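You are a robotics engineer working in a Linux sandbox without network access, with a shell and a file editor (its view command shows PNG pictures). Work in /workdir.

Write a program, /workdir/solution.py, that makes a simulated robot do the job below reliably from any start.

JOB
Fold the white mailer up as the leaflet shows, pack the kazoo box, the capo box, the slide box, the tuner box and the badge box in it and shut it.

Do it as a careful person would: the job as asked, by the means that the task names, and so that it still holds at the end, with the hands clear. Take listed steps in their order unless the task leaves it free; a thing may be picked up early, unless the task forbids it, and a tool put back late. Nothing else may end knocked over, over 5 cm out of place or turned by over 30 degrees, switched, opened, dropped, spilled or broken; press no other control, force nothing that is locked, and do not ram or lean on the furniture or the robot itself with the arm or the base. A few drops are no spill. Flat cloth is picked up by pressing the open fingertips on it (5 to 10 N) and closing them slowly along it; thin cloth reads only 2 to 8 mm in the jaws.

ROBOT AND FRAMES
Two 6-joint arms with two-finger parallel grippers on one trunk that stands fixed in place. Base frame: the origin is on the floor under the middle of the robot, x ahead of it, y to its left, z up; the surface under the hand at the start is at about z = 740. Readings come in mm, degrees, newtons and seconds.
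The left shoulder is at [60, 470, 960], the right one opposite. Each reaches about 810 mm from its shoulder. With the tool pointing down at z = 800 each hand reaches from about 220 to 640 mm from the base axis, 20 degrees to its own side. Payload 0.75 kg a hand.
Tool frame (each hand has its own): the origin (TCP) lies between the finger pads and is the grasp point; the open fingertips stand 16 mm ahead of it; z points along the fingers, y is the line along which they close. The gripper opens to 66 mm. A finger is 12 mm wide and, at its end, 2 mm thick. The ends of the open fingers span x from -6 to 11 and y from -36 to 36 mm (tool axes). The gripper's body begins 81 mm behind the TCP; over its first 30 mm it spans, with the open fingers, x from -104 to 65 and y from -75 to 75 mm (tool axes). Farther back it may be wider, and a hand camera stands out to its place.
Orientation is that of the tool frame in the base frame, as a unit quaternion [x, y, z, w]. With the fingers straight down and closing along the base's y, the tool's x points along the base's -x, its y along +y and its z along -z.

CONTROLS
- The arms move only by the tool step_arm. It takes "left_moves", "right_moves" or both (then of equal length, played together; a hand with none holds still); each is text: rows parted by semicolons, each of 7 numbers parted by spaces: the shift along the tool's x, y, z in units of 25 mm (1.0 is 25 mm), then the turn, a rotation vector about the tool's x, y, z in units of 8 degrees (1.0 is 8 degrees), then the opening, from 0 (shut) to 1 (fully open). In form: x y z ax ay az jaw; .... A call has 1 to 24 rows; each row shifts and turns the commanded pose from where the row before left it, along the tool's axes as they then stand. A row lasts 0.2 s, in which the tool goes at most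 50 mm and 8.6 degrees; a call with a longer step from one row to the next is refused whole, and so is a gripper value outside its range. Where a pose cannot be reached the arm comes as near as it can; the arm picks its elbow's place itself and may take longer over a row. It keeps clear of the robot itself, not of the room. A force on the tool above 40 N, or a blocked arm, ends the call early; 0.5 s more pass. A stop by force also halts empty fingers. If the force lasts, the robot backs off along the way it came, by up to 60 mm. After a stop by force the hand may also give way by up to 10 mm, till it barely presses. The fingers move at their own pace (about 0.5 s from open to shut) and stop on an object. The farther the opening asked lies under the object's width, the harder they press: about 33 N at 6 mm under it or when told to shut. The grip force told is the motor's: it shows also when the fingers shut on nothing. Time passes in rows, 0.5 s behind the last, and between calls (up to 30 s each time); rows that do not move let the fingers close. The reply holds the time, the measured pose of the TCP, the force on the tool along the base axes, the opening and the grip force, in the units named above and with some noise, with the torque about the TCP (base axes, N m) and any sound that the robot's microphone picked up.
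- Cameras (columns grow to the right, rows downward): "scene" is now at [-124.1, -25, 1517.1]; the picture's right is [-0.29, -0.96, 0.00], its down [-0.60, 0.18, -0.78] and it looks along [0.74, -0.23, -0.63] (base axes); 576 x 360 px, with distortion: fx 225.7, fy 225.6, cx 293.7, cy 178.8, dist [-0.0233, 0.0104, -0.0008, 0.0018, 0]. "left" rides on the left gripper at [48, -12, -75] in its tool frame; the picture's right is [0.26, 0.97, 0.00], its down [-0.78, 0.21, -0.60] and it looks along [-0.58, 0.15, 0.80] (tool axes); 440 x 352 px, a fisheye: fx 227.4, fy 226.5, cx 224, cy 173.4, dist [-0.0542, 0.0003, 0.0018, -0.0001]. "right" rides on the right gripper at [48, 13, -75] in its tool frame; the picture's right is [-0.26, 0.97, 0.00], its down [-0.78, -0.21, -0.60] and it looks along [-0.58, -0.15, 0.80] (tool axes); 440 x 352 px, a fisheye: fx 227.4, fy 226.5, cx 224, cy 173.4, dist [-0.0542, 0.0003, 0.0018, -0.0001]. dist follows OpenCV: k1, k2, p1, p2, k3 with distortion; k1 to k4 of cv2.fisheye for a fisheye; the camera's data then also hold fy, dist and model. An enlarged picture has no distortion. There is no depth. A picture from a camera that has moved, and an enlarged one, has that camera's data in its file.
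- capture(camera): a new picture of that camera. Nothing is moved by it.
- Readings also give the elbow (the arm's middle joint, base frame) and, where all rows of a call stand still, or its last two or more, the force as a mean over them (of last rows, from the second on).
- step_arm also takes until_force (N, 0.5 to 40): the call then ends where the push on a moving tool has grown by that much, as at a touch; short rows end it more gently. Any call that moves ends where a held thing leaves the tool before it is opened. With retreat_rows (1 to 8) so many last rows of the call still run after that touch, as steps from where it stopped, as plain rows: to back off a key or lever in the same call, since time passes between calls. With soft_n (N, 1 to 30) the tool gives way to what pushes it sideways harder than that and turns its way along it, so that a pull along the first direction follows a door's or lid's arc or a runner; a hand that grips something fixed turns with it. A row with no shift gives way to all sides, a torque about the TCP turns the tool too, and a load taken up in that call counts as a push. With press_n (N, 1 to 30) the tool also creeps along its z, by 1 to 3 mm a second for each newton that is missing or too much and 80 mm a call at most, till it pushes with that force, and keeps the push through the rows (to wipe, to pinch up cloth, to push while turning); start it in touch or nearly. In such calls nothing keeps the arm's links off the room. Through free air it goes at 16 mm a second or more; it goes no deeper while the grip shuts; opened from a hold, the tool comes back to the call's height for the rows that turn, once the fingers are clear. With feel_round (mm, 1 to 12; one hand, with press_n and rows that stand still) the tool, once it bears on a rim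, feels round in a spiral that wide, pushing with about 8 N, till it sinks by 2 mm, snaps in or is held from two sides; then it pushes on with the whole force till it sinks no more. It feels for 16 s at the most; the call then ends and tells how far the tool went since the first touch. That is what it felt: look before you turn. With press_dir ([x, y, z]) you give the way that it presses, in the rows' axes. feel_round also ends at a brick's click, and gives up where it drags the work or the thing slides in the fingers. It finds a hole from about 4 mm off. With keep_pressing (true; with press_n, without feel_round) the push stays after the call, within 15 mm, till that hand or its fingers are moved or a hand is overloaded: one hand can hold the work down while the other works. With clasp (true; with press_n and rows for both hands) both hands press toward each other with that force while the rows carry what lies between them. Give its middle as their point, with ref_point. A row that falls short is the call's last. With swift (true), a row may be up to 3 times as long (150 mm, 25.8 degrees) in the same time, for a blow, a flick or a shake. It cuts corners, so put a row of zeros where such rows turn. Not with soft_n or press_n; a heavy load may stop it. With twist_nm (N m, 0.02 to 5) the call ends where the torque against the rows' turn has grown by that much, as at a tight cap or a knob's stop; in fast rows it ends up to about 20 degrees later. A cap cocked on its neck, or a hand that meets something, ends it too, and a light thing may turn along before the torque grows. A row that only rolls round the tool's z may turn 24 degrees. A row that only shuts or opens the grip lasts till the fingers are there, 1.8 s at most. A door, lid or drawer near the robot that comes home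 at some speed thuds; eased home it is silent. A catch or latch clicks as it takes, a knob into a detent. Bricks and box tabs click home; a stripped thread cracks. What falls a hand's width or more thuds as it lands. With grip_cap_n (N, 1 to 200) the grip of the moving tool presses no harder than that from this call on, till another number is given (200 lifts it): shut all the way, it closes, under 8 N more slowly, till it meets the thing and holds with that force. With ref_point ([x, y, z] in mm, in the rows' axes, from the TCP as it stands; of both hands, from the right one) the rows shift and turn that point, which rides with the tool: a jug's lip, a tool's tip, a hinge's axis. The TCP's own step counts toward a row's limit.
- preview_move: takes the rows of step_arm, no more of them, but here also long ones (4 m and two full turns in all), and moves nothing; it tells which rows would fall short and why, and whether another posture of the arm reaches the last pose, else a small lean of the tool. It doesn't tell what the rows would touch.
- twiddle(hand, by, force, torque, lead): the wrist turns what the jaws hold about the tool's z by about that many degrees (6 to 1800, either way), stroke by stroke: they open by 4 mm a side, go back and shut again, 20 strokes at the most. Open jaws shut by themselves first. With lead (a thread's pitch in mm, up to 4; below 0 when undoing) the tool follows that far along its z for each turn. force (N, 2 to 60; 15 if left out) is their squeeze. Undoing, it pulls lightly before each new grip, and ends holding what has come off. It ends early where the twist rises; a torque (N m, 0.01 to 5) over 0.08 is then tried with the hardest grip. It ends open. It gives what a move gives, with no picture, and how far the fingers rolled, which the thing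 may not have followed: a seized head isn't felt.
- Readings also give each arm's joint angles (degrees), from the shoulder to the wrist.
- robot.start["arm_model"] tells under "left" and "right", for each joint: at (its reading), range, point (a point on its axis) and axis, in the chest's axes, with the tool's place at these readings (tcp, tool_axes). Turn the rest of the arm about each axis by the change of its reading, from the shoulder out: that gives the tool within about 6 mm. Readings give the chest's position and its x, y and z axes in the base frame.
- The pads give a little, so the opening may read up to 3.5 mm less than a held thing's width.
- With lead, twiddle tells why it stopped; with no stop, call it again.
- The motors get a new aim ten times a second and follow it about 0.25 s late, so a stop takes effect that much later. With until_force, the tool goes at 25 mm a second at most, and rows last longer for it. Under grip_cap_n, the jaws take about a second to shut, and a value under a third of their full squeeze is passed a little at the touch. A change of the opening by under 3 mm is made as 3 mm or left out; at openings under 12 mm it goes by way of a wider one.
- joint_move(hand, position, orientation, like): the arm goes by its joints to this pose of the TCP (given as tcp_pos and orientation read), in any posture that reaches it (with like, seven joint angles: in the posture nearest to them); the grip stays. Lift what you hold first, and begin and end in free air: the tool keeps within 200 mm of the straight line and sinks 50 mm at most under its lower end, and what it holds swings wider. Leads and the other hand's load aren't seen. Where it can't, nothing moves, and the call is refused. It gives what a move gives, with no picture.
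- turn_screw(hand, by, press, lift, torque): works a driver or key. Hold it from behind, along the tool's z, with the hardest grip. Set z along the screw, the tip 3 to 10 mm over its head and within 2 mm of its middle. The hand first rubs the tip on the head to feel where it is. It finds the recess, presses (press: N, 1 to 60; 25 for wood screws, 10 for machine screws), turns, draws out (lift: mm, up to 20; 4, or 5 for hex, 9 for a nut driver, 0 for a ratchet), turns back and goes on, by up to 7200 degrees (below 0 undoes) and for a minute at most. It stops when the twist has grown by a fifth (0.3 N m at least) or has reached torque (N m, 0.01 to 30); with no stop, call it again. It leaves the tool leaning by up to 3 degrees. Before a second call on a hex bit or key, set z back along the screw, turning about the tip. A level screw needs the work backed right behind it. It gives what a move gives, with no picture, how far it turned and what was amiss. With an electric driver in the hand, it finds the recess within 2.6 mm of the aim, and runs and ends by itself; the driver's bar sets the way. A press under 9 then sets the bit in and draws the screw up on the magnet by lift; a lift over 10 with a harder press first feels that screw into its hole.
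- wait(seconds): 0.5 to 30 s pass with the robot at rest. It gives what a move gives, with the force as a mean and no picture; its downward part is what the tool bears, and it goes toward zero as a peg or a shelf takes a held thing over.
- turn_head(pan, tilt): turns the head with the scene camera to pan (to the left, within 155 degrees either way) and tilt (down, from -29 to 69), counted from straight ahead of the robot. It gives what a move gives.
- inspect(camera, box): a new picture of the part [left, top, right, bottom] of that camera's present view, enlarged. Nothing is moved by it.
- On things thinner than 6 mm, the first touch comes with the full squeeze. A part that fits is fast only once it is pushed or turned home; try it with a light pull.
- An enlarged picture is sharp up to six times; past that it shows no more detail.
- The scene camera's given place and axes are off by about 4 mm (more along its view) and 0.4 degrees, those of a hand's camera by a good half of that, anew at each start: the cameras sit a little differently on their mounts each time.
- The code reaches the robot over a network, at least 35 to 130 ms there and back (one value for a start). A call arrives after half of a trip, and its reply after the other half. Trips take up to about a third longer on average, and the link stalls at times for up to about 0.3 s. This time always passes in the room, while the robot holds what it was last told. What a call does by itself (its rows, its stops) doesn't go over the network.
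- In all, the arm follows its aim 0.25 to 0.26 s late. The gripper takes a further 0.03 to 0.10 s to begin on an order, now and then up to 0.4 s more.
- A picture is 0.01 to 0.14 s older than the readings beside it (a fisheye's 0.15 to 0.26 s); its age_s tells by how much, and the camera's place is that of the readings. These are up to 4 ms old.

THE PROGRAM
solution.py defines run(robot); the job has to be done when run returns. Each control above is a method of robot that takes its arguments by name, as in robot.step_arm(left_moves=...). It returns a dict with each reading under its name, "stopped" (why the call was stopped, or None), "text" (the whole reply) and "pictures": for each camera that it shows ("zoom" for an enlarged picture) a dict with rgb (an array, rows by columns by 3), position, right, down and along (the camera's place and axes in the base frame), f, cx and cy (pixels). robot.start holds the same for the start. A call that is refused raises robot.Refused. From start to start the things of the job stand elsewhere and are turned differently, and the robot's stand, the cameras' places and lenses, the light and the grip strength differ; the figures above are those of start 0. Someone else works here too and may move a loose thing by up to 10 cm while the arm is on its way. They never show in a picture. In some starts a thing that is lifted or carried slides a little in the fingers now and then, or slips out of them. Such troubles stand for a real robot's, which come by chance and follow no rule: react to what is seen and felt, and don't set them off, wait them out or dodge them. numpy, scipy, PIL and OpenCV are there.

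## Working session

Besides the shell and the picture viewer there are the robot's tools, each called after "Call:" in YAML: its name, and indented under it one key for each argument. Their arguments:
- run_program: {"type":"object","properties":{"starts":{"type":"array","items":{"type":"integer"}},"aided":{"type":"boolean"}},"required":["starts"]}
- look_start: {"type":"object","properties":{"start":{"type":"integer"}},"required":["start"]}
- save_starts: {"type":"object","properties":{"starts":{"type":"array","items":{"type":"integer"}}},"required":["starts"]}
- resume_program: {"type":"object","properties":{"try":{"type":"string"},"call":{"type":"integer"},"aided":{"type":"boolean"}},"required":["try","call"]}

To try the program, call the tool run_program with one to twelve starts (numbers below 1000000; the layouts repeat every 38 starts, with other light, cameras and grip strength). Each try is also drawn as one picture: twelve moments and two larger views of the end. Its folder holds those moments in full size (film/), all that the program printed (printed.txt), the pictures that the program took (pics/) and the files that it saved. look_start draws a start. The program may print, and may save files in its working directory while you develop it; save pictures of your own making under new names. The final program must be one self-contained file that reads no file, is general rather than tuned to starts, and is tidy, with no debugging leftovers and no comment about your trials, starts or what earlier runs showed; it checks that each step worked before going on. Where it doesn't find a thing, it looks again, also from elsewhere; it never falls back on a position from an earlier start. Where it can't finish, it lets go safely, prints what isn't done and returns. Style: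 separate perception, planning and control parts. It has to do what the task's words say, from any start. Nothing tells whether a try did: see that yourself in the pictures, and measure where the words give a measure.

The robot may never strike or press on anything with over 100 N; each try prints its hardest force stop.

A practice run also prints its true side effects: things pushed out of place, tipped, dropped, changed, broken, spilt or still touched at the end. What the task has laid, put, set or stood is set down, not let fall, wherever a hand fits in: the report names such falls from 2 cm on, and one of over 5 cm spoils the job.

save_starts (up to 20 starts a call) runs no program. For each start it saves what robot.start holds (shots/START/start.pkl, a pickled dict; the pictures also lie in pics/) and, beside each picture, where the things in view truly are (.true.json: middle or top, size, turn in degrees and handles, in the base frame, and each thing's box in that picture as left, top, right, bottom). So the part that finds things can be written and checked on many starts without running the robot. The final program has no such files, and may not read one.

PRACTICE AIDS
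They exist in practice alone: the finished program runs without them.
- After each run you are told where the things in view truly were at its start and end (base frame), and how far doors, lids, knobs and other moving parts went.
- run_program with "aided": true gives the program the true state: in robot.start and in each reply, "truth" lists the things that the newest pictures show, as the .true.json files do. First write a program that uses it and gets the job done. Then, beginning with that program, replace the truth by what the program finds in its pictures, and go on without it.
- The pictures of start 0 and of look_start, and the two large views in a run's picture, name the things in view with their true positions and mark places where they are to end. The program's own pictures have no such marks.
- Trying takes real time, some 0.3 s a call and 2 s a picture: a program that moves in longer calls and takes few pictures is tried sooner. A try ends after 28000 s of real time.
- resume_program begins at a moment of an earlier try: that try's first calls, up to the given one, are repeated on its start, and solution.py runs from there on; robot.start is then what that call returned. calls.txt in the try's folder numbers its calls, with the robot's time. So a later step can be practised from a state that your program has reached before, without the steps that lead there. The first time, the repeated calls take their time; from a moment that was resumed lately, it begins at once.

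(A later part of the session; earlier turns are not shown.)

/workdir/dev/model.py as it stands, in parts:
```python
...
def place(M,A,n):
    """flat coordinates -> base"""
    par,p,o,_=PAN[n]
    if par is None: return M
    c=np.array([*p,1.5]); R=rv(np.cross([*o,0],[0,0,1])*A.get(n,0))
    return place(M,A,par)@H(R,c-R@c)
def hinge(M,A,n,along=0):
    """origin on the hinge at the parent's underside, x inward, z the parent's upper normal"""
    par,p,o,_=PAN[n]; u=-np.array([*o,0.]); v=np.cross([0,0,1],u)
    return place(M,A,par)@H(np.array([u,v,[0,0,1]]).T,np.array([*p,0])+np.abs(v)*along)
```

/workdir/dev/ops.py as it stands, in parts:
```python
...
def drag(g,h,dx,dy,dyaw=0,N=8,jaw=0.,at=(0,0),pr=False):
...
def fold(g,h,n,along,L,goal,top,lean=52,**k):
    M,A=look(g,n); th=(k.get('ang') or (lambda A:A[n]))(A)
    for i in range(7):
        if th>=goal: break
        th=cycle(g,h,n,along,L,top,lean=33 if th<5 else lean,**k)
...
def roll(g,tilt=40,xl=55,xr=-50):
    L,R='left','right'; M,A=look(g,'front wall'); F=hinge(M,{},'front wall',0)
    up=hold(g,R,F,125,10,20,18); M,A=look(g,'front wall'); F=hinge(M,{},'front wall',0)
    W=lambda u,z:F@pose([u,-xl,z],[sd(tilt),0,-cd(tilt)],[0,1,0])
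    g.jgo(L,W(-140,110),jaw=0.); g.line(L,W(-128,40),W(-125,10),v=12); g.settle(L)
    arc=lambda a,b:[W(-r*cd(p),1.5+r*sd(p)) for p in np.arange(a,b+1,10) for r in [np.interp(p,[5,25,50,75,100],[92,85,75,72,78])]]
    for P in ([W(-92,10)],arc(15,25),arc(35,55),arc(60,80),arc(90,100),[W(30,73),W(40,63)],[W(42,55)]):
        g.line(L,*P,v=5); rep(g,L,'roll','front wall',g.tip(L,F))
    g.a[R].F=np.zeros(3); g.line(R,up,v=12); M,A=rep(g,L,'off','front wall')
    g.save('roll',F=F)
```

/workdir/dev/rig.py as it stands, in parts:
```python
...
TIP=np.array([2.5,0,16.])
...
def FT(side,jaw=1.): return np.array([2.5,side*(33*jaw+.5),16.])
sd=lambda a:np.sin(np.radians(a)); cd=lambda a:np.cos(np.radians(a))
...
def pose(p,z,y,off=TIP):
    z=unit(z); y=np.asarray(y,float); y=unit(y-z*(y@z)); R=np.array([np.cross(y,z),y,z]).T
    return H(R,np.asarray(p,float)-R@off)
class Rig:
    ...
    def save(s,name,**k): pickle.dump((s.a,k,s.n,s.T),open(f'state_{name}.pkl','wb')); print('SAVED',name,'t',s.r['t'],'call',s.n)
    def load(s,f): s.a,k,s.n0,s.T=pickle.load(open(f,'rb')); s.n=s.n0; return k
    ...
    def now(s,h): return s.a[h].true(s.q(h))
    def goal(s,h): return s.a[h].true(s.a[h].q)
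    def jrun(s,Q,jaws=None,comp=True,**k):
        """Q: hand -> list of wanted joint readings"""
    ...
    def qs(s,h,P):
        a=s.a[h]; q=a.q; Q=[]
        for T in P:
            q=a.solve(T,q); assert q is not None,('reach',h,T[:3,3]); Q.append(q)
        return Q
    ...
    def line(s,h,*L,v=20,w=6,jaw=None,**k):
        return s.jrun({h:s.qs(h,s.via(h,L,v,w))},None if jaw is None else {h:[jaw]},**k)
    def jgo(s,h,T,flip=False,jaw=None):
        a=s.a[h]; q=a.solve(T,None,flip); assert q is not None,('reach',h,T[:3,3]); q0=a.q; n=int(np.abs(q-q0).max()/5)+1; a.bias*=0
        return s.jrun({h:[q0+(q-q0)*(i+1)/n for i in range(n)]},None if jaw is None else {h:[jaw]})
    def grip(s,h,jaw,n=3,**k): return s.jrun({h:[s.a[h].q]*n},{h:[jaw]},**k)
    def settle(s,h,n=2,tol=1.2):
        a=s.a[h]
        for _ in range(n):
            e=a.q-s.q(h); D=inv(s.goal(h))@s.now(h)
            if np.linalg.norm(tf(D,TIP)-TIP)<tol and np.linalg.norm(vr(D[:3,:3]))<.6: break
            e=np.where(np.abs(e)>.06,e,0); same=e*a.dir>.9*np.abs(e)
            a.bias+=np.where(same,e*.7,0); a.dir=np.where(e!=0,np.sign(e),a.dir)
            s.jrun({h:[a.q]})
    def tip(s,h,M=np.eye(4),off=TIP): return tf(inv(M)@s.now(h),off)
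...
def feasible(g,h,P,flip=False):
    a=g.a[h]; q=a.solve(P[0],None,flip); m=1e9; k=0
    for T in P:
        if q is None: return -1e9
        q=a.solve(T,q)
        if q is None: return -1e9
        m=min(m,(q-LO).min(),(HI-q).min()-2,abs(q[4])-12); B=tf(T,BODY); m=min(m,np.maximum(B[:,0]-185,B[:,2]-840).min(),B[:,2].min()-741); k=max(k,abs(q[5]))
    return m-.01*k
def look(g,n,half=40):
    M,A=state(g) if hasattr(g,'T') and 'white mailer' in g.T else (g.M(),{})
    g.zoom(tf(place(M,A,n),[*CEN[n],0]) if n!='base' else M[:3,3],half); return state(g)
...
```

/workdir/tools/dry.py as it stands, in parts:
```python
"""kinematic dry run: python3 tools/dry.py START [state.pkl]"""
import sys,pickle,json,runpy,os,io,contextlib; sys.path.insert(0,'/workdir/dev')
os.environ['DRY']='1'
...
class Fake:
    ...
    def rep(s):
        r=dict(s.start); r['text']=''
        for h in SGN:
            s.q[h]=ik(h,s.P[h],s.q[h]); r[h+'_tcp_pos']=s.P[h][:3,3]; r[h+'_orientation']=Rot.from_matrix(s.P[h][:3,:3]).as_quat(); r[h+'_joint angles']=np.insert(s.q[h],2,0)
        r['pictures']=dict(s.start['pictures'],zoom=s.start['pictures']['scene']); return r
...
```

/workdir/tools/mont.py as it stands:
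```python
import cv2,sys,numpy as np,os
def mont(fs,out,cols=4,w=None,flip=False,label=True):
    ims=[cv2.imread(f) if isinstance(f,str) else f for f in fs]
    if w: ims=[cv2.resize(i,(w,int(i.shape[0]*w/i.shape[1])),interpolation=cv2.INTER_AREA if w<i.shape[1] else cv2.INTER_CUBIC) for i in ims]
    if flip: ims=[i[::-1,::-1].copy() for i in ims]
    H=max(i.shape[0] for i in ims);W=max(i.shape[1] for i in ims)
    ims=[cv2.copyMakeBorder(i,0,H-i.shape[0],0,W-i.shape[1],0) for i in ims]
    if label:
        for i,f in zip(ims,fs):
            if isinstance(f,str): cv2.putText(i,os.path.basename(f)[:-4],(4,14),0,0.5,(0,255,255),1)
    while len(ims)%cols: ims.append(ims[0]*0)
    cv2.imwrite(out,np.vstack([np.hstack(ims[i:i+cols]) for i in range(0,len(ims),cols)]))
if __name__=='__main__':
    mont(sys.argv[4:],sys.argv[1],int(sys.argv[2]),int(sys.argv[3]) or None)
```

```bash
cd /workdir; cat >> dev/ops.py <<'E'
def tuckin(g,x=-60,beta=15,uB=36):
    R='right'; M,A=look(g,'front wall'); F=hinge(M,{},'front wall',0); a=g.a[R]
    def W(o,u,z,d):
        Rr=rx(beta)@pose([0,0,0],[0,0,-1],[o,0,0])[:3,:3]; return F@H(Rr,[u,-x,z]-Rr@FT(o,d/66))
    if tf(inv(F)@W(1,0,0,66),[0,0,-100])[1]<-x: beta=-beta
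    path=[(uB,62),(uB,45),(uB,32),(30,26),(22,22),(15,20),(10,20)]
    dd=lambda u:min(66,2*(u-3.4))
    o=max((1,-1),key=lambda o:feasible(g,R,[W(o,uB,120,66)]+[W(o,u,z,dd(u)) for u,z in path])+(3 if tf(inv(F)@W(o,0,0,66),[-104,0,0])[1]>-x else -30))
    g.jgo(R,W(o,uB,130,66),jaw=1.); g.line(R,W(o,uB,75,66),v=10); g.settle(R)
    for u,z in path:
        g.line(R,W(o,u,z,dd(u)),v=3,jaw=dd(u)/66); g.grip(R,dd(u)/66,2); rep(g,R,'tuck','front wall',g.tip(R,F,FT(o,g.r[R+'_opening']/66)))
    g.grip(R,0,5,grip_cap_n=200); rep(g,R,'shut','front wall')
    return lambda u,z,d:W(o,u,z,d)
E
cat > solution.py <<'E'
import sys; sys.path.insert(0,'/workdir/dev')
from ops import *
def run(robot):
    g=Rig(robot); F=g.load('/workdir/runs/035_start24/state_roll.pkl')['F']; L='left'; R='right'
    W=lambda u,z:F@pose([u,-55,z],[sd(33),0,-cd(33)],[0,1,0])
    g.a[L].F=np.array([0,0,-4.]); g.a[L].Fp=TIP
    for p in [(40,55),(39,45),(38,36)]:
        g.line(L,W(*p),v=3); rep(g,L,'press','front wall',g.tip(L,F))
    g.save('1',F=F)
    V=tuckin(g,-65,20)
    g.a[L].F*=0; g.line(L,W(30,70),W(-20,130),v=10); rep(g,R,'left off','front wall')
    g.save('2',F=F)
    g.grip(R,.5); rep(g,R,'open','front wall')
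E
python3 tools/dry.py 24 runs/035_start24/state_roll.pkl
```

```text
dry ok 23 calls 119 rows
```

Call:
resume_program:
  try: "runs/035_start24"
  call: 384
  aided: true

```text
start 24: the program ran to its end; ended at 639 s after 40 calls; force stops 1, the hardest at 44 N; side effects: fanbox inner is still touched; picture: runs/036_start24/film.png
truly, at the start (base frame, mm): white mailer middle [394.0, -132.0, 741.0], turned -165.0 degrees; kazoo box middle [549.0, 202.0, 760.0], turned -100.0 degrees; white mailer inside top [395.0, -134.0, 743.0], turned -165.0 degrees; capo box middle [478.0, 219.0, 759.0], turned -107.0 degrees; slide box middle [407.0, 236.0, 761.0], turned -98.0 degrees; tuner box middle [342.0, 297.0, 760.0], turned -106.0 degrees; badge box middle [322.0, 211.0, 758.0], turned -99.0 degrees; white mailer front wall middle [364.0, -18.0, 741.0], turned to -0.0 degrees (shut 90.0, open 0.0); order board middle [434.0, 230.0, 744.0], turned -103.0 degrees; white mailer wall top middle [357.0, 11.0, 741.0], turned to -0.0 degrees (shut 90.0, open 0.0); white mailer inner wall middle [349.0, 39.0, 741.0], turned to -0.0 degrees (shut 90.0, open 0.0); white mailer right front ear middle [236.0, -52.0, 741.0], turned to -0.0 degrees (shut 90.0, open 0.0); white mailer right side middle [265.0, -166.0, 741.0], turned to 0.0 degrees (shut 90.0, open 0.0); white mailer left front ear middle [493.0, 15.0, 741.0], turned to -0.0 degrees (shut 90.0, open 0.0); white mailer left side middle [523.0, -99.0, 741.0], turned to 0.0 degrees (shut 90.0, open 0.0); white mailer back wall middle [424.0, -247.0, 741.0], turned to -0.0 degrees (shut 90.0, open 0.0)
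truly, at the end (base frame, mm): white mailer middle [425.0, -209.0, 741.0], turned -157.0 degrees; kazoo box middle [549.0, 202.0, 760.0], turned -100.0 degrees; white mailer inside top [426.0, -211.0, 743.0], turned -157.0 degrees; capo box middle [478.0, 219.0, 759.0], turned -107.0 degrees; slide box middle [407.0, 236.0, 761.0], turned -98.0 degrees; tuner box middle [342.0, 297.0, 760.0], turned -106.0 degrees; badge box middle [322.0, 211.0, 758.0], turned -99.0 degrees; white mailer inner wall middle [405.0, -162.0, 803.0], turned to 57.0 degrees (shut 90.0, open 0.0); white mailer left front ear middle [489.0, -109.0, 774.0], turned to 135.2 degrees (shut 90.0, open 0.0); white mailer wall top middle [394.0, -137.0, 796.0], turned to 12.9 degrees (shut 90.0, open 0.0); white mailer right front ear middle [309.0, -185.0, 774.0], turned to 134.2 degrees (shut 90.0, open 0.0); white mailer front wall middle [392.0, -130.0, 768.0], turned to 102.5 degrees (shut 90.0, open 0.0); white mailer right side middle [318.0, -255.0, 766.0], turned to 67.0 degrees (shut 90.0, open 0.0); white mailer left side middle [533.0, -163.0, 766.0], turned to 67.4 degrees (shut 90.0, open 0.0); white mailer right back ear middle [380.0, -337.0, 777.0], turned to 67.9 degrees (shut 90.0, open 0.0); white mailer left back ear middle [546.0, -261.0, 777.0], turned to 75.0 degrees (shut 90.0, open 0.0)
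truly, parts that move: white mailer front wall turns from 90 (shut) to 0 (open) degrees: -0 at the start, -0.2 to 103.3 on the way, 102.5 at the end; white mailer wall top turns from 90 (shut) to 0 (open) degrees: -0 at the start, -2 to 15.6 on the way, 12.9 at the end; white mailer inner wall turns from 90 (shut) to 0 (open) degrees: -0 at the start, -0 to 61 on the way, 57 at the end; white mailer right front ear turns from 90 (shut) to 0 (open) degrees: -0 at the start, -0 to 143.6 on the way, 134.2 at the end; white mailer right side turns from 90 (shut) to 0 (open) degrees: 0 at the start, 0 to 74.2 on the way, 67 at the end; white mailer left front ear turns from 90 (shut) to 0 (open) degrees: -0 at the start, -0 to 143.7 on the way, 135.2 at the end; white mailer left side turns from 90 (shut) to 0 (open) degrees: 0 at the start, 0 to 79.5 on the way, 67.4 at the end; white mailer back wall turns from 90 (shut) to 0 (open) degrees: -0 at the start, -0 to 0.1 on the way, 0 at the end
   press jaw 0 26 F 8 -15 6 fw=100 iw=48 lbe=75 lfe=123 rbe=68 rfe=122 rs=67 wt=11 M=422,-210,741 -157 [ 44.2 -52.5  69.3]
   press jaw 0 26 F 6 -10 16 fw=102 iw=50 lfe=127 rfe=129 wt=14 M=422,-210,741 -157 [ 46.8 -52.4  67.4]
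   press jaw 0 25 F -1 5 18 lfe=129 rfe=132 M=422,-210,741 -157 [ 47.8 -52.5  66.6]
SAVED 1 t 602.8 call 391
   tuck jaw 66 0 F 11 9 13 iw=56 lfe=136 ls=68 rfe=136 rs=68 M=422,-210,741 -157 [38.  64.3 62.4]
   tuck jaw 66 0 F 1 -1 23 iw=59 lfe=139 ls=69 rfe=139 rs=69 M=422,-210,741 -157 [38.1 64.6 60.9]
   tuck jaw 66 0 F -7 -7 31 iw=60 lfe=142 ls=70 rfe=142 rs=70 M=422,-209,741 -157 [38.  65.2 59.6]
STOP stopped in row 3 (right hand): the force on the tool passed its limit at 44 N (the readings are from
   tuck jaw 54 0 F -3 -4 -0 lfe=143 rfe=142 M=426,-208,741 -157 [33.2 71.1 67.3]
  >> 629.0 ['right hand out of reach, approached as far as the arm can: row 5 (row 5: the arm would meet the other arm; short by 3.0 mm and 0.0 degrees)']
   tuck jaw 37 2 F 1 -2 11 lfe=139 ls=68 rfe=139 rs=68 M=426,-207,741 -156 [26.4 71.  60.4]
   tuck jaw 23 2 F 8 2 13 lfe=138 rfe=138 M=427,-206,741 -155 [21.9 72.6 60.6]
   tuck jaw 13 1 F -7 -11 6 lfe=136 rfe=136 M=428,-205,741 -155 [16.9 73.1 60.6]
   shut jaw 0 23 F 14 7 13 lfe=135 rfe=135 M=429,-204,741 -154
  >> 637.8 ['left hand out of reach, approached as far as the arm can: row 1 (row 1: the arm would meet the other arm; short by 25.0 mm and 2.0 degrees)']
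   left off jaw 0 23 F 14 6 14  M=429,-204,741 -154
SAVED 2 t 637.8 call 422
   open jaw 33 0 F -14 -13 7 iw=57 M=425,-209,741 -157
```

```bash
cd /workdir; ls runs/035_start24/pics/*zoom.png | tail -9; python3 tools/mont.py view/a.png 3 500 $(ls runs/035_start24/pics/*zoom.png | tail -9)
```

```text
runs/035_start24/pics/416_zoom.png
runs/035_start24/pics/422_zoom.png
runs/035_start24/pics/424_zoom.png
runs/035_start24/pics/426_zoom.png
runs/035_start24/pics/428_zoom.png
runs/035_start24/pics/430_zoom.png
runs/035_start24/pics/433_zoom.png
runs/035_start24/pics/435_zoom.png
runs/035_start24/pics/437_zoom.png
```

View /workdir/view/a.png

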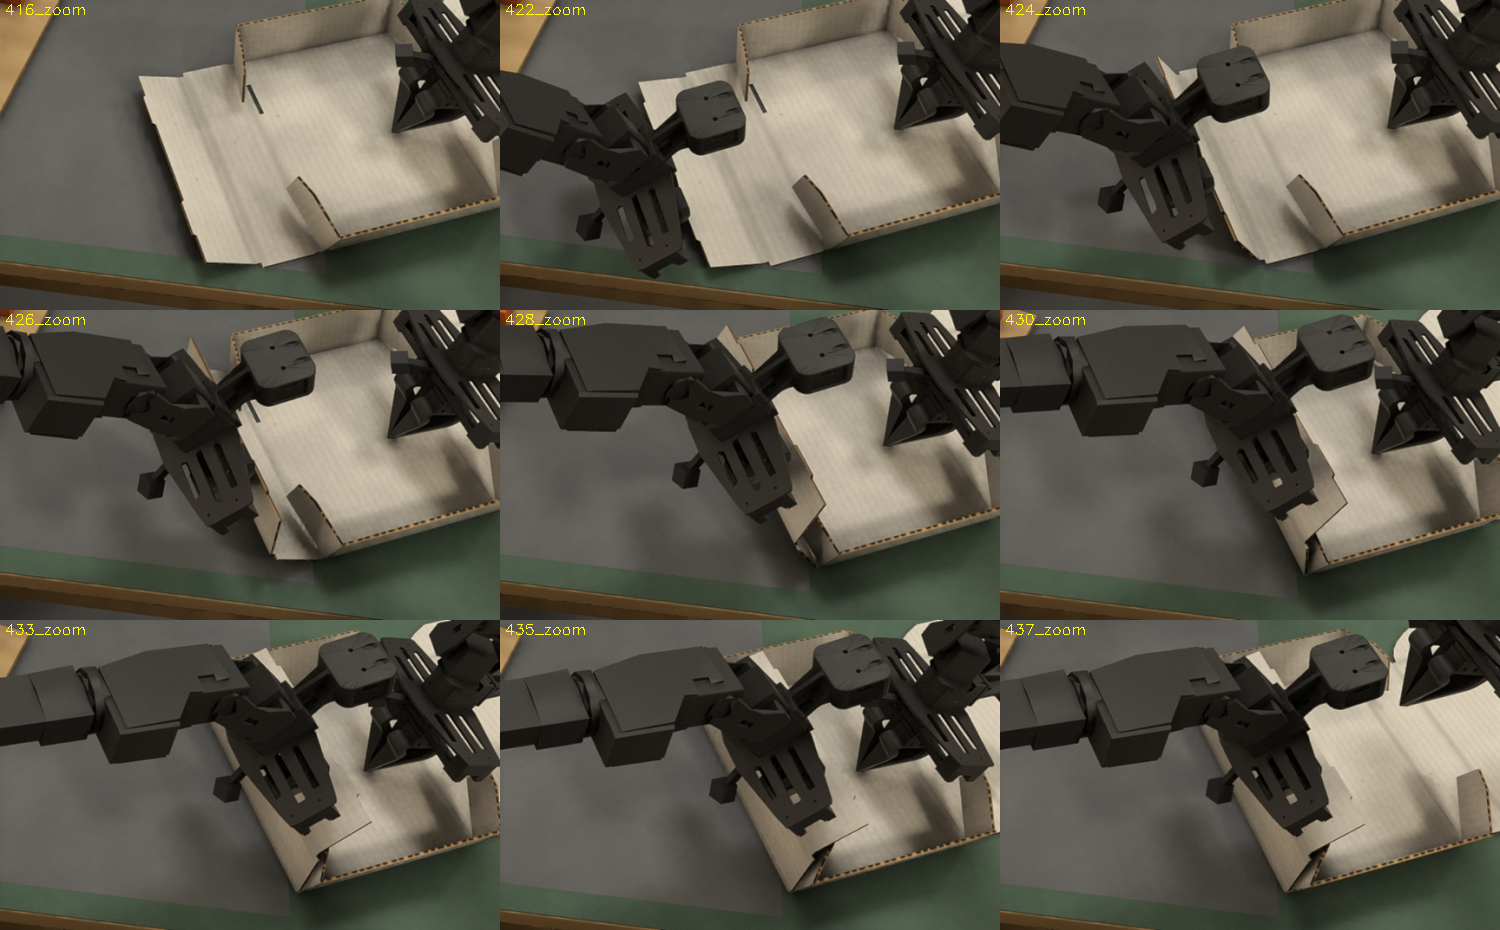

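```bash
cd /workdir; cat >> dev/ops.py <<'E'
def pinch_side(g,h,n,y,beta,ang=92,dep=24,N=8):
    M,A=look(g,n); s=-1 if 'left' in n else 1; P=place(M,{n:ang},n)
    def W(o,dep): return P@pose([s*(158.8-dep),y,1.5],[-s*cd(beta),-sd(beta),0],[0,0,o])
    o=max((1,-1),key=lambda o:feasible(g,h,[W(o,-60),W(o,dep)])+(3 if tf(inv(M)@W(o,0),[-104,0,0])[1]>y else -30))
    g.jgo(h,W(o,-60),jaw=.8); g.line(h,W(o,dep),v=10); g.settle(h); g.grip(h,0,n=6,grip_cap_n=200)
    a=g.a[h]; a.F=np.array([0,0,-N*1.]); a.Fp=TIP; g.grip(h,0,2); rep(g,h,'pinch',n)
    def off(): a.F=np.zeros(3); g.grip(h,.7); g.line(h,W(o,-70),v=12)
    return off
def roll2(g,tilt=33,xl=72):
    L,R='left','right'; off=pinch_side(g,R,'right side',55,25); M,A=look(g,'front wall'); F=hinge(M,{},'front wall',0)
    W=lambda u,z:F@pose([u,-xl,z],[sd(tilt),0,-cd(tilt)],[0,1,0]); rho=A['inner wall']+A.get('wall top',0)
    ue,ze=-60-54*cd(rho),1.5+54*sd(rho); u0=ue-5+(ze-11.3)*.445
    g.jgo(L,W(-140,110),jaw=0.); g.line(L,W(-130,40),W(u0-15,9),v=12); g.settle(L)
    arc=lambda a,b:[W(-r*cd(p),1.5+r*sd(p)) for p in np.arange(a,b+1,10) for r in [np.interp(p,[20,50,100],[94,86,88])]]
    top=lambda a,b,r=40:[W(3-r*cd(t)-4*sd(t),57+r*sd(t)-4*cd(t)) for t in np.arange(a,b+1,10)]
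    for i,P in enumerate(([W(u0+3,9)],[W(u0+11,22)]+arc(22,32),arc(42,62),arc(72,92),top(135,155),top(165,185),top(195,215))):
        if i==5: g.a[L].F=np.array([0,0,-3.]); g.a[L].Fp=TIP
        g.line(L,*P,v=5); rep(g,L,'roll','front wall',g.tip(L,F),tf(inv(F)@g.goal(L),TIP))
    g.save('roll',F=F)
    off(); rep(g,L,'off','front wall')
    g.save('off',F=F)
    return W
E
cat > solution.py <<'E'
import sys; sys.path.insert(0,'/workdir/dev')
from ops import *
def run(robot):
    g=Rig(robot); g.load('/workdir/runs/035_start24/state_0.pkl'); L='left'; R='right'
    drag(g,R,22,12,N=12)
    W=roll2(g)
    V=tuckin(g,-70,25)
    g.a[L].F*=0; g.line(L,W(10,80),W(-40,130),v=10); rep(g,R,'left off','front wall')
    g.save('2')
    g.grip(R,.5); rep(g,R,'open','front wall')
E
python3 tools/dry.py 24 runs/035_start24/state_0.pkl
```

```text
73.1  90.4] [ 37.6 -72.   77.5]
   roll jaw 0 0 F 0 0 -0  M=439,-190,741 -159 [ 47.6 -73.1  66.1] [ 43.2 -72.   57.5]
   roll jaw 0 0 F 0 0 -0  M=439,-190,741 -159 [ 45.4 -73.1  67.6] [ 38.1 -72.   37.3]
SAVED roll t 0.0 call 389
   off jaw 0 0 F 0 0 -0  M=439,-190,741 -159
SAVED off t 0.0 call 392

  File "/workdir/tools/dry.py", line 36, in <module>
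  File "/workdir/solution.py", line 7, in run
  File "/workdir/dev/ops.py", line 112, in tuckin
  File "/workdir/dev/rig.py", line 98, in jgo
AssertionError: ('reach', 'right', array([480.8, -78.4, 883.4]))
```

```bash
cd /workdir; cat >> dev/ops.py <<'E'
def tuckin(g,leave,x=-50,beta=0):
    R='right'; M,A=look(g,'front wall'); F=hinge(M,{},'front wall',0); a=g.a[R]
    def W(o,u,z,p,d):
        Rr=rx(beta)@pose([0,0,0],[-sd(p),0,-cd(p)],[o,0,0])[:3,:3]; return F@H(Rr,[u,-x,z]-Rr@FT(o,d/66))
    land=[(36,50,25,66),(35,40,25,66),(34,36,25,66)]
    path=[(33,33,15,56),(29,28,8,44),(22,23,3,30),(15,21,0,20),(9,20,0,10)]
    o=max((1,-1),key=lambda o:feasible(g,R,[W(o,60,120,25,66)]+[W(o,*p) for p in land+path])+(3 if tf(inv(F)@W(o,0,0,0,66),[-104,0,0])[1]>-x else -30))
    g.jgo(R,W(o,75,115,25,66),jaw=1.); g.line(R,W(o,38,75,25,66),v=10); g.settle(R)
    say=lambda t:rep(g,R,t,'front wall',g.tip(R,F,FT(o,g.r[R+'_opening']/66)))
    g.line(R,*[W(o,*p) for p in land],v=4); say('land'); leave(); say('left off')
    for p,q in zip(land[-1:]+path,path):
        P=np.linspace(p,q,5)[1:]; g.jrun({R:g.qs(R,[W(o,*k) for k in P])},{R:P[:,3]/66}); say('tuck')
    g.grip(R,0,5,grip_cap_n=200); say('shut')
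    return lambda *p:W(o,*p)
E
cat > solution.py <<'E'
import sys; sys.path.insert(0,'/workdir/dev')
from ops import *
def run(robot):
    g=Rig(robot); g.load('/workdir/runs/035_start24/state_0.pkl'); L='left'; R='right'
    drag(g,R,22,12,N=12)
    W=roll2(g)
    def leave(): g.a[L].F*=0; g.line(L,W(15,72),W(-60,120),v=10)
    V=tuckin(g,leave)
    g.save('2')
    g.grip(R,.5); rep(g,R,'open','front wall')
E
python3 tools/dry.py 24 runs/035_start24/state_0.pkl
```

```text
dry ok 33 calls 228 rows
```

Call:
resume_program:
  try: "runs/035_start24"
  call: 356
  aided: true

```text
start 24: the program ran to its end; ended at 639 s after 65 calls; force stops 0; side effects: none; picture: runs/037_start24/film.png
truly, at the start (base frame, mm): white mailer middle [394.0, -132.0, 741.0], turned -165.0 degrees; kazoo box middle [549.0, 202.0, 760.0], turned -100.0 degrees; white mailer inside top [395.0, -134.0, 743.0], turned -165.0 degrees; capo box middle [478.0, 219.0, 759.0], turned -107.0 degrees; slide box middle [407.0, 236.0, 761.0], turned -98.0 degrees; tuner box middle [342.0, 297.0, 760.0], turned -106.0 degrees; badge box middle [322.0, 211.0, 758.0], turned -99.0 degrees; white mailer front wall middle [364.0, -18.0, 741.0], turned to -0.0 degrees (shut 90.0, open 0.0); order board middle [434.0, 230.0, 744.0], turned -103.0 degrees; white mailer wall top middle [357.0, 11.0, 741.0], turned to -0.0 degrees (shut 90.0, open 0.0); white mailer inner wall middle [349.0, 39.0, 741.0], turned to -0.0 degrees (shut 90.0, open 0.0); white mailer right front ear middle [236.0, -52.0, 741.0], turned to -0.0 degrees (shut 90.0, open 0.0); white mailer right side middle [265.0, -166.0, 741.0], turned to 0.0 degrees (shut 90.0, open 0.0); white mailer left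 front ear middle [493.0, 15.0, 741.0], turned to -0.0 degrees (shut 90.0, open 0.0); white mailer left side middle [523.0, -99.0, 741.0], turned to 0.0 degrees (shut 90.0, open 0.0); white mailer back wall middle [424.0, -247.0, 741.0], turned to -0.0 degrees (shut 90.0, open 0.0)
truly, at the end (base frame, mm): white mailer middle [431.0, -196.0, 741.0], turned -160.0 degrees; kazoo box middle [549.0, 202.0, 760.0], turned -100.0 degrees; white mailer inside top [432.0, -197.0, 743.0], turned -160.0 degrees; capo box middle [478.0, 219.0, 759.0], turned -107.0 degrees; slide box middle [407.0, 236.0, 761.0], turned -98.0 degrees; tuner box middle [342.0, 297.0, 760.0], turned -106.0 degrees; badge box middle [322.0, 211.0, 758.0], turned -99.0 degrees; white mailer left front ear middle [477.0, -79.0, 773.0], turned to 79.4 degrees (shut 90.0, open 0.0); white mailer front wall middle [390.0, -85.0, 742.0], turned to 1.7 degrees (shut 90.0, open 0.0); white mailer wall top middle [380.0, -57.0, 743.0], turned to -0.9 degrees (shut 90.0, open 0.0); white mailer inner wall middle [371.0, -33.0, 757.0], turned to 32.1 degrees (shut 90.0, open 0.0); white mailer left side middle [536.0, -157.0, 768.0], turned to 78.8 degrees (shut 90.0, open 0.0); white mailer right front ear middle [317.0, -136.0, 775.0], turned to 74.5 degrees (shut 90.0, open 0.0); white mailer left back ear middle [543.0, -256.0, 773.0], turned to 75.0 degrees (shut 90.0, open 0.0); white mailer right side middle [325.0, -235.0, 767.0], turned to 74.1 degrees (shut 90.0, open 0.0); white mailer back wall middle [472.0, -307.0, 741.0], turned to -0.0 degrees (shut 90.0, open 0.0)
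truly, parts that move: white mailer front wall turns from 90 (shut) to 0 (open) degrees: -0 at the start, -0.2 to 11.6 on the way, 1.7 at the end; white mailer wall top turns from 90 (shut) to 0 (open) degrees: -0 at the start, -0.9 to 13.2 on the way, -0.9 at the end; white mailer inner wall turns from 90 (shut) to 0 (open) degrees: -0 at the start, -0 to 53.3 on the way, 32.1 at the end; white mailer right front ear turns from 90 (shut) to 0 (open) degrees: -0 at the start, -0 to 78.7 on the way, 74.5 at the end; white mailer right side turns from 90 (shut) to 0 (open) degrees: 0 at the start, 0 to 90.9 on the way, 74.1 at the end; white mailer left front ear turns from 90 (shut) to 0 (open) degrees: -0 at the start, -0 to 89.9 on the way, 79.4 at the end; white mailer left side turns from 90 (shut) to 0 (open) degrees: 0 at the start, 0 to 79.5 on the way, 78.8 at the end; white mailer back wall turns from 90 (shut) to 0 (open) degrees: -0 at the start, -0 to 0.1 on the way, -0 at the end
drag [14.  8.] -0.4 -> [ 431. -194.]
   pinch jaw 2 33 F -4 0 5 lbe=75 ls=79 rbe=68 rfe=78 rs=91 M=430,-195,741 -160
   roll jaw 0 26 F -4 8 2  M=430,-195,741 -160 [-108.2  -73.     5.3] [-105.9  -72.     9. ]
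   roll jaw 0 26 F -1 4 -6 fw=12 iw=45 rs=90 wt=10 M=431,-195,742 -160 [-79.8 -71.9  45.8] [-77.  -72.   49.6]
   roll jaw 0 26 F -4 11 0 fw=2 iw=32 wt=-1 M=431,-195,741 -160 [-41.  -71.7  75.6] [-40.6 -72.   77.9]
   roll jaw 0 26 F -6 12 1  M=431,-195,741 -160 [  2.2 -71.3  87.1] [  3.1 -72.   89.1]
   roll jaw 0 26 F -7 17 2  M=431,-195,741 -160 [ 36.3 -71.4  77.1] [ 37.6 -72.   77.5]
   roll jaw 0 26 F -2 5 3  M=431,-195,741 -160 [ 42.2 -72.1  55.3] [ 43.2 -72.   57.5]
   roll jaw 0 25 F 8 -18 -4  M=431,-195,741 -160 [ 33.5 -73.7  28. ] [ 38.1 -72.   37.3]
SAVED roll t 612.1 call 395
   off jaw 0 26 F 7 -15 -3 rfe=74 rs=74 M=431,-195,741 -160
SAVED off t 615.5 call 398
   land jaw 66 0 F 1 -1 4  M=431,-195,741 -160 [31.9 50.6 36.5]
   left off jaw 66 0 F -1 -0 2  M=431,-195,741 -160 [31.6 50.3 35.8]
   tuck jaw 56 0 F -11 -9 2  M=431,-195,741 -160 [31.1 51.5 34. ]
   tuck jaw 44 0 F -7 -7 1  M=431,-195,741 -160 [27.3 52.4 28.8]
   tuck jaw 30 0 F -10 -10 1 lfe=82 M=431,-195,741 -160 [20.3 53.4 23.7]
   tuck jaw 20 0 F -10 -10 1 lfe=85 M=431,-195,741 -160 [14.1 52.5 22.2]
   tuck jaw 9 0 F -11 -9 1 lfe=88 M=431,-195,741 -160 [ 7.5 52.4 21.5]
   shut jaw 2 33 F -4 -4 1 lfe=90 M=431,-196,741 -160 [ 2.6 53.  21.7]
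SAVED 2 t 637.7 call 419
   open jaw 33 0 F -10 -10 2 lfe=79 M=431,-196,741 -160
```

```bash
cd /workdir; cat >> dev/ops.py <<'E'
def pinch_side(g,h,n,y,beta,ang=71,dep=24,N=8):
    M,A=look(g,n); s=-1 if 'left' in n else 1; now=[ang]
    def W(o,dep,ang): return place(M,{n:ang},n)@pose([s*(158.8-dep),y,1.5],[-s*cd(beta),-sd(beta),0],[0,0,o])
    o=max((1,-1),key=lambda o:feasible(g,h,[W(o,-60,ang),W(o,dep,ang),W(o,dep,92)])+(3 if tf(inv(M)@W(o,0,90),[-104,0,0])[1]>y else -30))
    g.jgo(h,W(o,-60,ang),jaw=.8); g.line(h,W(o,dep,ang),v=10); g.settle(h); g.grip(h,0,n=6,grip_cap_n=200)
    a=g.a[h]; a.F=np.array([0,0,-N*1.]); a.Fp=TIP; g.grip(h,0,2); rep(g,h,'pinch',n)
    def to(x): g.jrun({h:g.qs(h,[W(o,dep,t) for t in np.linspace(now[0],x,8)])}); now[0]=x
    def off(): a.F=np.zeros(3); g.grip(h,.7); g.line(h,W(o,-70,now[0]),v=12)
    return to,off
def roll2(g,tilt=33,xl=72):
    L,R='left','right'; to,off=pinch_side(g,R,'right side',55,25); M,A=look(g,'front wall'); F=hinge(M,{},'front wall',0)
    W=lambda u,z:F@pose([u,-xl,z],[sd(tilt),0,-cd(tilt)],[0,1,0]); rho=A['inner wall']+A.get('wall top',0)
    ue,ze=-60-54*cd(rho),1.5+54*sd(rho); u0=ue-5+(ze-11.3)*.445
    g.jgo(L,W(-140,110),jaw=0.); g.line(L,W(-130,40),W(u0-15,9),v=12); g.settle(L)
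    arc=lambda a,b:[W(-r*cd(p),1.5+r*sd(p)) for p in np.arange(a,b+1,10) for r in [np.interp(p,[20,35,50,75,100],[92,83,78,78,86])]]
    top=lambda a,b,r=40:[W(3-r*cd(t)-4*sd(t),57+r*sd(t)-4*cd(t)) for t in np.arange(a,b+1,10)]
    for i,P in enumerate(([W(u0+3,9),W(u0+11,22)]+arc(22,32),arc(42,62),arc(72,82),arc(92,102),top(135,155),top(165,185),top(195,215))):
        if i==3: to(92); rep(g,L,'erect','front wall')
        if i==5: g.a[L].F=np.array([0,0,-3.]); g.a[L].Fp=TIP
        g.line(L,*P,v=5); M,A=rep(g,L,'roll','front wall',g.tip(L,F),tf(inv(F)@g.goal(L),TIP))
        if i==2 and A['front wall']<30 and not os.environ.get('DRY'): raise RuntimeError
    g.save('roll',F=F)
    off(); rep(g,L,'off','front wall')
    g.save('off',F=F)
    return W
E
python3 tools/dry.py 24 runs/035_start24/state_0.pkl
```

```text
dry ok 34 calls 238 rows
```

Call:
resume_program:
  try: "runs/035_start24"
  call: 356
  aided: true

```text
start 24: the program ran to its end; ended at 644 s after 67 calls; force stops 0; side effects: fanbox inner is still touched; picture: runs/038_start24/film.png
truly, at the start (base frame, mm): white mailer middle [394.0, -132.0, 741.0], turned -165.0 degrees; kazoo box middle [549.0, 202.0, 760.0], turned -100.0 degrees; white mailer inside top [395.0, -134.0, 743.0], turned -165.0 degrees; capo box middle [478.0, 219.0, 759.0], turned -107.0 degrees; slide box middle [407.0, 236.0, 761.0], turned -98.0 degrees; tuner box middle [342.0, 297.0, 760.0], turned -106.0 degrees; badge box middle [322.0, 211.0, 758.0], turned -99.0 degrees; white mailer front wall middle [364.0, -18.0, 741.0], turned to -0.0 degrees (shut 90.0, open 0.0); order board middle [434.0, 230.0, 744.0], turned -103.0 degrees; white mailer wall top middle [357.0, 11.0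, 741.0], turned to -0.0 degrees (shut 90.0, open 0.0); white mailer inner wall middle [349.0, 39.0, 741.0], turned to -0.0 degrees (shut 90.0, open 0.0); white mailer right front ear middle [236.0, -52.0, 741.0], turned to -0.0 degrees (shut 90.0, open 0.0); white mailer right side middle [265.0, -166.0, 741.0], turned to 0.0 degrees (shut 90.0, open 0.0); white mailer left front ear middle [493.0, 15.0, 741.0], turned to -0.0 degrees (shut 90.0, open 0.0); white mailer left side middle [523.0, -99.0, 741.0], turned to 0.0 degrees (shut 90.0, open 0.0); white mailer back wall middle [424.0, -247.0, 741.0], turned to -0.0 degrees (shut 90.0, open 0.0)
truly, at the end (base frame, mm): white mailer middle [435.0, -186.0, 741.0], turned -160.0 degrees; kazoo box middle [549.0, 202.0, 760.0], turned -100.0 degrees; white mailer inside top [436.0, -188.0, 743.0], turned -160.0 degrees; capo box middle [478.0, 219.0, 759.0], turned -107.0 degrees; slide box middle [407.0, 236.0, 761.0], turned -98.0 degrees; tuner box middle [342.0, 297.0, 760.0], turned -106.0 degrees; badge box middle [322.0, 211.0, 758.0], turned -99.0 degrees; white mailer left front ear middle [481.0, -77.0, 770.0], turned to 89.6 degrees (shut 90.0, open 0.0); white mailer inner wall middle [411.0, -118.0, 781.0], turned to 122.6 degrees (shut 90.0, open 0.0); white mailer wall top middle [405.0, -101.0, 798.0], turned to 17.0 degrees (shut 90.0, open 0.0); white mailer front wall middle [405.0, -100.0, 768.0], turned to 89.8 degrees (shut 90.0, open 0.0); white mailer left side middle [538.0, -150.0, 768.0], turned to 85.5 degrees (shut 90.0, open 0.0); white mailer right front ear middle [331.0, -130.0, 770.0], turned to 89.6 degrees (shut 90.0, open 0.0); white mailer left back ear middle [543.0, -250.0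, 770.0], turned to 75.0 degrees (shut 90.0, open 0.0); white mailer right side middle [333.0, -223.0, 768.0], turned to 85.5 degrees (shut 90.0, open 0.0); white mailer back wall middle [475.0, -298.0, 741.0], turned to 0.0 degrees (shut 90.0, open 0.0)
truly, parts that move: white mailer front wall turns from 90 (shut) to 0 (open) degrees: -0 at the start, -0 to 91.1 on the way, 89.8 at the end; white mailer wall top turns from 90 (shut) to 0 (open) degrees: -0 at the start, -0 to 24.1 on the way, 17 at the end; white mailer inner wall turns from 90 (shut) to 0 (open) degrees: -0 at the start, -0 to 126.4 on the way, 122.6 at the end; white mailer right front ear turns from 90 (shut) to 0 (open) degrees: -0 at the start, -0 to 106.7 on the way, 89.6 at the end; white mailer right side turns from 90 (shut) to 0 (open) degrees: 0 at the start, 0 to 91.4 on the way, 85.5 at the end; white mailer left front ear turns from 90 (shut) to 0 (open) degrees: -0 at the start, -0 to 92.7 on the way, 89.6 at the end; white mailer left side turns from 90 (shut) to 0 (open) degrees: 0 at the start, 0 to 86.3 on the way, 85.5 at the end; white mailer back wall turns from 90 (shut) to 0 (open) degrees: -0 at the start, -0.3 to 0.1 on the way, 0 at the end
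drag [15.  9.] -0.3 -> [ 432. -193.]
   pinch jaw 2 33 F -3 1 0 lbe=75 ls=79 rbe=68 rfe=78 rs=70 M=431,-194,742 -159
   roll jaw 0 26 F -4 13 3 fw=8 iw=52 wt=11 M=433,-196,742 -159 [-73.6 -71.6  42.2] [-71.9 -72.   46.4]
   roll jaw 0 26 F -5 13 2 fw=44 iw=45 wt=10 M=435,-198,742 -160 [-39.3 -69.9  67.6] [-36.6 -72.   70.4]
   roll jaw 0 26 F -6 14 1 fw=65 iw=42 lfe=82 rfe=79 wt=9 M=435,-198,742 -160 [-11.4 -70.3  79.5] [-11.2 -72.   81. ]
   erect jaw 0 26 F -4 13 2 iw=41 rfe=89 rs=91 M=435,-199,741 -160
   roll jaw 0 26 F -7 16 1 fw=85 iw=36 lfe=88 wt=6 M=435,-199,741 -160 [ 16.9 -70.3  84.6] [ 17.9 -72.   85.6]
   roll jaw 0 26 F -8 22 3 fw=91 iw=48 lfe=92 rfe=91 wt=10 M=435,-199,741 -160 [ 36.1 -70.1  79.3] [ 37.6 -72.   77.5]
   roll jaw 0 26 F -9 20 11 iw=71 rfe=106 M=435,-199,741 -160 [ 44.2 -69.9  68.9] [ 43.2 -72.   57.5]
   roll jaw 0 26 F 7 -13 8 iw=84 rfe=98 M=436,-199,741 -160 [ 45.5 -69.6  61.8] [ 38.1 -72.   37.3]
SAVED roll t 615.0 call 397
   off jaw 0 26 F 4 -10 5 iw=89 lfe=91 rfe=91 rs=79 M=435,-199,741 -160
SAVED off t 618.4 call 400
   land jaw 66 0 F 2 -2 14 iw=100 lfe=90 ls=80 rfe=90 rs=80 wt=9 M=437,-196,741 -160 [32.2 54.9 49. ]
   left off jaw 66 0 F 2 1 9 iw=106 ls=82 rs=82 wt=10 M=437,-196,741 -160 [31.1 55.1 44.4]
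   tuck jaw 58 0 F -9 -7 8 iw=108 M=436,-195,741 -160 [29.7 54.7 42.1]
   tuck jaw 43 0 F -7 -6 9 iw=112 wt=12 M=436,-192,741 -160 [25.  55.4 38.7]
   tuck jaw 32 8 F -6 -6 12 iw=117 lfe=90 rfe=90 M=436,-189,741 -160 [19.5 56.4 36.5]
   tuck jaw 25 30 F -8 -7 17 iw=121 wt=15 M=436,-189,741 -160 [12.9 56.6 37.6]
   tuck jaw 20 31 F -2 -1 20 iw=124 ls=86 rs=86 wt=21 M=436,-189,741 -161 [ 7.4 58.  37.6]
   shut jaw 16 20 F -5 -2 15 iw=126 wt=24 M=436,-189,741 -161 [ 4.4 57.8 37.5]
SAVED 2 t 642.3 call 421
   open jaw 34 0 F -0 -2 5 iw=123 wt=17 M=435,-186,741 -160
```

```bash
cd /workdir; sed -i "s/ue,ze=-60-54\*cd(rho),1.5+54\*sd(rho); u0=ue-5+(ze-11.3)\*.445/ue,ze=-53-61*cd(rho),1.5+61*sd(rho); u0=ue-5+(ze-11.3)*.445/; s/if i==5: g.a\[L\].F=np.array(\[0,0,-3.\])/if i==5: g.a[L].F=np.array([0,0,-5.])/" dev/ops.py; cat > solution.py <<'E'
import sys; sys.path.insert(0,'/workdir/dev')
from ops import *
def run(robot):
    g=Rig(robot); g.load('/workdir/runs/031_start24/state_1.pkl'); L='left'; R=h='right'
    drag(g,h,45,50,N=12)
    fold(g,h,'wall top',0,57,16,110,N=21,S=10,amax=4.5,ang=lambda A:A.get('inner wall',0)+A.get('wall top',0))
    M,A=look(g,'base'); drag(g,h,441-M[0,3],-178-M[1,3],N=12)
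    g.save('0')
    W=roll2(g)
    def leave(): g.a[L].F*=0; g.line(L,W(15,72),W(-60,120),v=10)
    V=tuckin(g,leave)
    g.save('2')
    g.grip(R,.9); rep(g,R,'open','front wall')
E
python3 tools/dry.py 24 runs/031_start24/state_1.pkl
```

```text
dry ok 66 calls 384 rows
```

Call:
resume_program:
  try: "runs/031_start24"
  call: 297
  aided: true

```text
start 24: the program ran to its end; ended at 628 s after 110 calls; force stops 0; side effects: fanbox inner is still touched; picture: runs/039_start24/film.png
truly, at the start (base frame, mm): white mailer middle [394.0, -132.0, 741.0], turned -165.0 degrees; kazoo box middle [549.0, 202.0, 760.0], turned -100.0 degrees; white mailer inside top [395.0, -134.0, 743.0], turned -165.0 degrees; capo box middle [478.0, 219.0, 759.0], turned -107.0 degrees; slide box middle [407.0, 236.0, 761.0], turned -98.0 degrees; tuner box middle [342.0, 297.0, 760.0], turned -106.0 degrees; badge box middle [322.0, 211.0, 758.0], turned -99.0 degrees; white mailer front wall middle [364.0, -18.0, 741.0], turned to -0.0 degrees (shut 90.0, open 0.0); order board middle [434.0, 230.0, 744.0], turned -103.0 degrees; white mailer wall top middle [357.0, 11.0, 741.0], turned to -0.0 degrees (shut 90.0, open 0.0); white mailer inner wall middle [349.0, 39.0, 741.0], turned to -0.0 degrees (shut 90.0, open 0.0); white mailer right front ear middle [236.0, -52.0, 741.0], turned to -0.0 degrees (shut 90.0, open 0.0); white mailer right side middle [265.0, -166.0, 741.0], turned to 0.0 degrees (shut 90.0, open 0.0); white mailer left front ear middle [493.0, 15.0, 741.0], turned to -0.0 degrees (shut 90.0, open 0.0); white mailer left side middle [523.0, -99.0, 741.0], turned to 0.0 degrees (shut 90.0, open 0.0); white mailer back wall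 middle [424.0, -247.0, 741.0], turned to -0.0 degrees (shut 90.0, open 0.0)
truly, at the end (base frame, mm): white mailer middle [444.0, -190.0, 741.0], turned -160.0 degrees; kazoo box middle [549.0, 202.0, 760.0], turned -100.0 degrees; white mailer inside top [445.0, -192.0, 743.0], turned -160.0 degrees; capo box middle [478.0, 219.0, 759.0], turned -107.0 degrees; slide box middle [407.0, 236.0, 761.0], turned -98.0 degrees; tuner box middle [342.0, 297.0, 760.0], turned -106.0 degrees; badge box middle [322.0, 211.0, 758.0], turned -99.0 degrees; white mailer left front ear middle [489.0, -79.0, 771.0], turned to 89.6 degrees (shut 90.0, open 0.0); white mailer inner wall middle [420.0, -124.0, 784.0], turned to 115.5 degrees (shut 90.0, open 0.0); white mailer wall top middle [413.0, -104.0, 798.0], turned to 14.7 degrees (shut 90.0, open 0.0); white mailer front wall middle [413.0, -104.0, 768.0], turned to 89.6 degrees (shut 90.0, open 0.0); white mailer left side middle [547.0, -153.0, 768.0], turned to 84.0 degrees (shut 90.0, open 0.0); white mailer right front ear middle [339.0, -134.0, 771.0], turned to 89.5 degrees (shut 90.0, open 0.0); white mailer left back ear middle [553.0, -252.0, 771.0], turned to 75.0 degrees (shut 90.0, open 0.0); white mailer right side middle [341.0, -227.0, 768.0], turned to 84.0 degrees (shut 90.0, open 0.0); white mailer back wall middle [485.0, -301.0, 741.0], turned to 0.0 degrees (shut 90.0, open 0.0)
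truly, parts that move: white mailer front wall turns from 90 (shut) to 0 (open) degrees: -0 at the start, -0.2 to 90.9 on the way, 89.6 at the end; white mailer wall top turns from 90 (shut) to 0 (open) degrees: -0 at the start, -0 to 23.1 on the way, 14.7 at the end; white mailer inner wall turns from 90 (shut) to 0 (open) degrees: -0 at the start, -0 to 126.6 on the way, 115.5 at the end; white mailer right front ear turns from 90 (shut) to 0 (open) degrees: -0 at the start, -0 to 101.2 on the way, 89.5 at the end; white mailer right side turns from 90 (shut) to 0 (open) degrees: 0 at the start, 0 to 90.5 on the way, 84 at the end; white mailer left front ear turns from 90 (shut) to 0 (open) degrees: -0 at the start, -0 to 92.7 on the way, 89.6 at the end; white mailer left side turns from 90 (shut) to 0 (open) degrees: 0 at the start, 0 to 86.2 on the way, 84 at the end; white mailer back wall turns from 90 (shut) to 0 (open) degrees: -0 at the start, -0.3 to 0.1 on the way, 0 at the end
drag [39. 41.] -2.1 -> [ 392. -273.]
   level -5.0 [61. 27. 17. 11.]
   [31. 60.] [-8.5 -1.   3.6] [-3.4  3.8 18.2] 49.9 5.1 angle 34
cycle wall top a=4 (-1, 0) -0 -> 5 moved [ 5. -9.] call 327
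   [51. 58.] [-4.1 -1.7  4. ] [-5.2 -1.7 20.4] 51.0 9.3 angle 61
cycle wall top a=4 (-1, 0) 5 -> 24 moved [ 2. -9.] call 340
drag [42. 97.] -2.2 -> [ 441. -194.]
SAVED 0 t 562.4 call 352
   pinch jaw 2 33 F -0 1 0 lbe=75 ls=79 rbe=68 rfe=77 rs=70 M=441,-194,742 -158
   roll jaw 0 22 F -4 13 2 fw=9 iw=52 wt=12 M=442,-197,742 -158 [-72.3 -71.4  42.2] [-71.9 -72.   46.4]
   roll jaw 0 23 F -6 14 2 fw=46 iw=42 wt=9 M=444,-199,742 -159 [-36.9 -73.3  66.6] [-36.6 -72.   70.4]
   roll jaw 0 23 F -7 15 1 fw=66 iw=40 lfe=82 rfe=80 wt=8 M=444,-199,742 -159 [-12.  -73.4  78.4] [-11.2 -72.   81. ]
   erect jaw 0 23 F -4 12 2 iw=39 rfe=88 rs=90 M=443,-199,741 -159
   roll jaw 0 22 F -7 16 1 fw=87 iw=36 lfe=89 rfe=89 wt=6 M=443,-199,741 -159 [ 16.7 -74.7  82. ] [ 17.9 -72.   85.6]
   roll jaw 0 23 F -10 22 6 fw=91 iw=50 lfe=93 rfe=101 wt=10 M=443,-200,741 -159 [ 36.8 -74.3  77.3] [ 37.6 -72.   77.5]
   roll jaw 0 23 F -7 18 10 iw=80 wt=9 M=444,-201,741 -159 [ 45.9 -74.2  64.6] [ 43.2 -72.   57.5]
   roll jaw 0 22 F 7 -14 9 iw=88 rfe=94 wt=11 M=444,-201,741 -159 [ 46.4 -74.2  59.9] [ 38.1 -72.   37.3]
SAVED roll t 598.9 call 381
   off jaw 0 23 F 4 -7 7 fw=89 iw=93 lfe=89 rfe=89 rs=80 M=444,-201,741 -159
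SAVED off t 602.3 call 384
   land jaw 66 0 F -5 -5 11 iw=102 ls=81 rs=81 M=444,-200,741 -160 [33.5 51.  46.6]
   left off jaw 66 0 F -2 -3 7 iw=107 lfe=91 ls=82 rfe=91 rs=82 M=444,-200,741 -160 [32.6 50.6 43.1]
   tuck jaw 55 0 F -12 -8 7 iw=110 M=445,-197,741 -160 [29.9 51.9 40.8]
   tuck jaw 44 0 F -10 -9 9 iw=113 wt=12 M=444,-194,741 -160 [25.6 52.9 38.3]
   tuck jaw 33 8 F -8 -7 12 iw=117 M=444,-192,741 -160 [20.2 53.7 36.5]
   tuck jaw 25 30 F -13 -10 15 iw=121 wt=14 M=444,-192,741 -160 [13.3 54.5 37.6]
   tuck jaw 19 30 F -9 -7 15 iw=124 ls=86 rs=86 wt=21 M=444,-191,741 -160 [ 7.6 55.3 37.9]
   shut jaw 17 21 F -9 -6 14 iw=127 wt=23 M=444,-191,741 -160 [ 5.2 55.4 37.6]
SAVED 2 t 626.5 call 405
   open jaw 60 0 F 3 4 5 iw=116 ls=84 rs=84 wt=15 M=444,-190,741 -160
```

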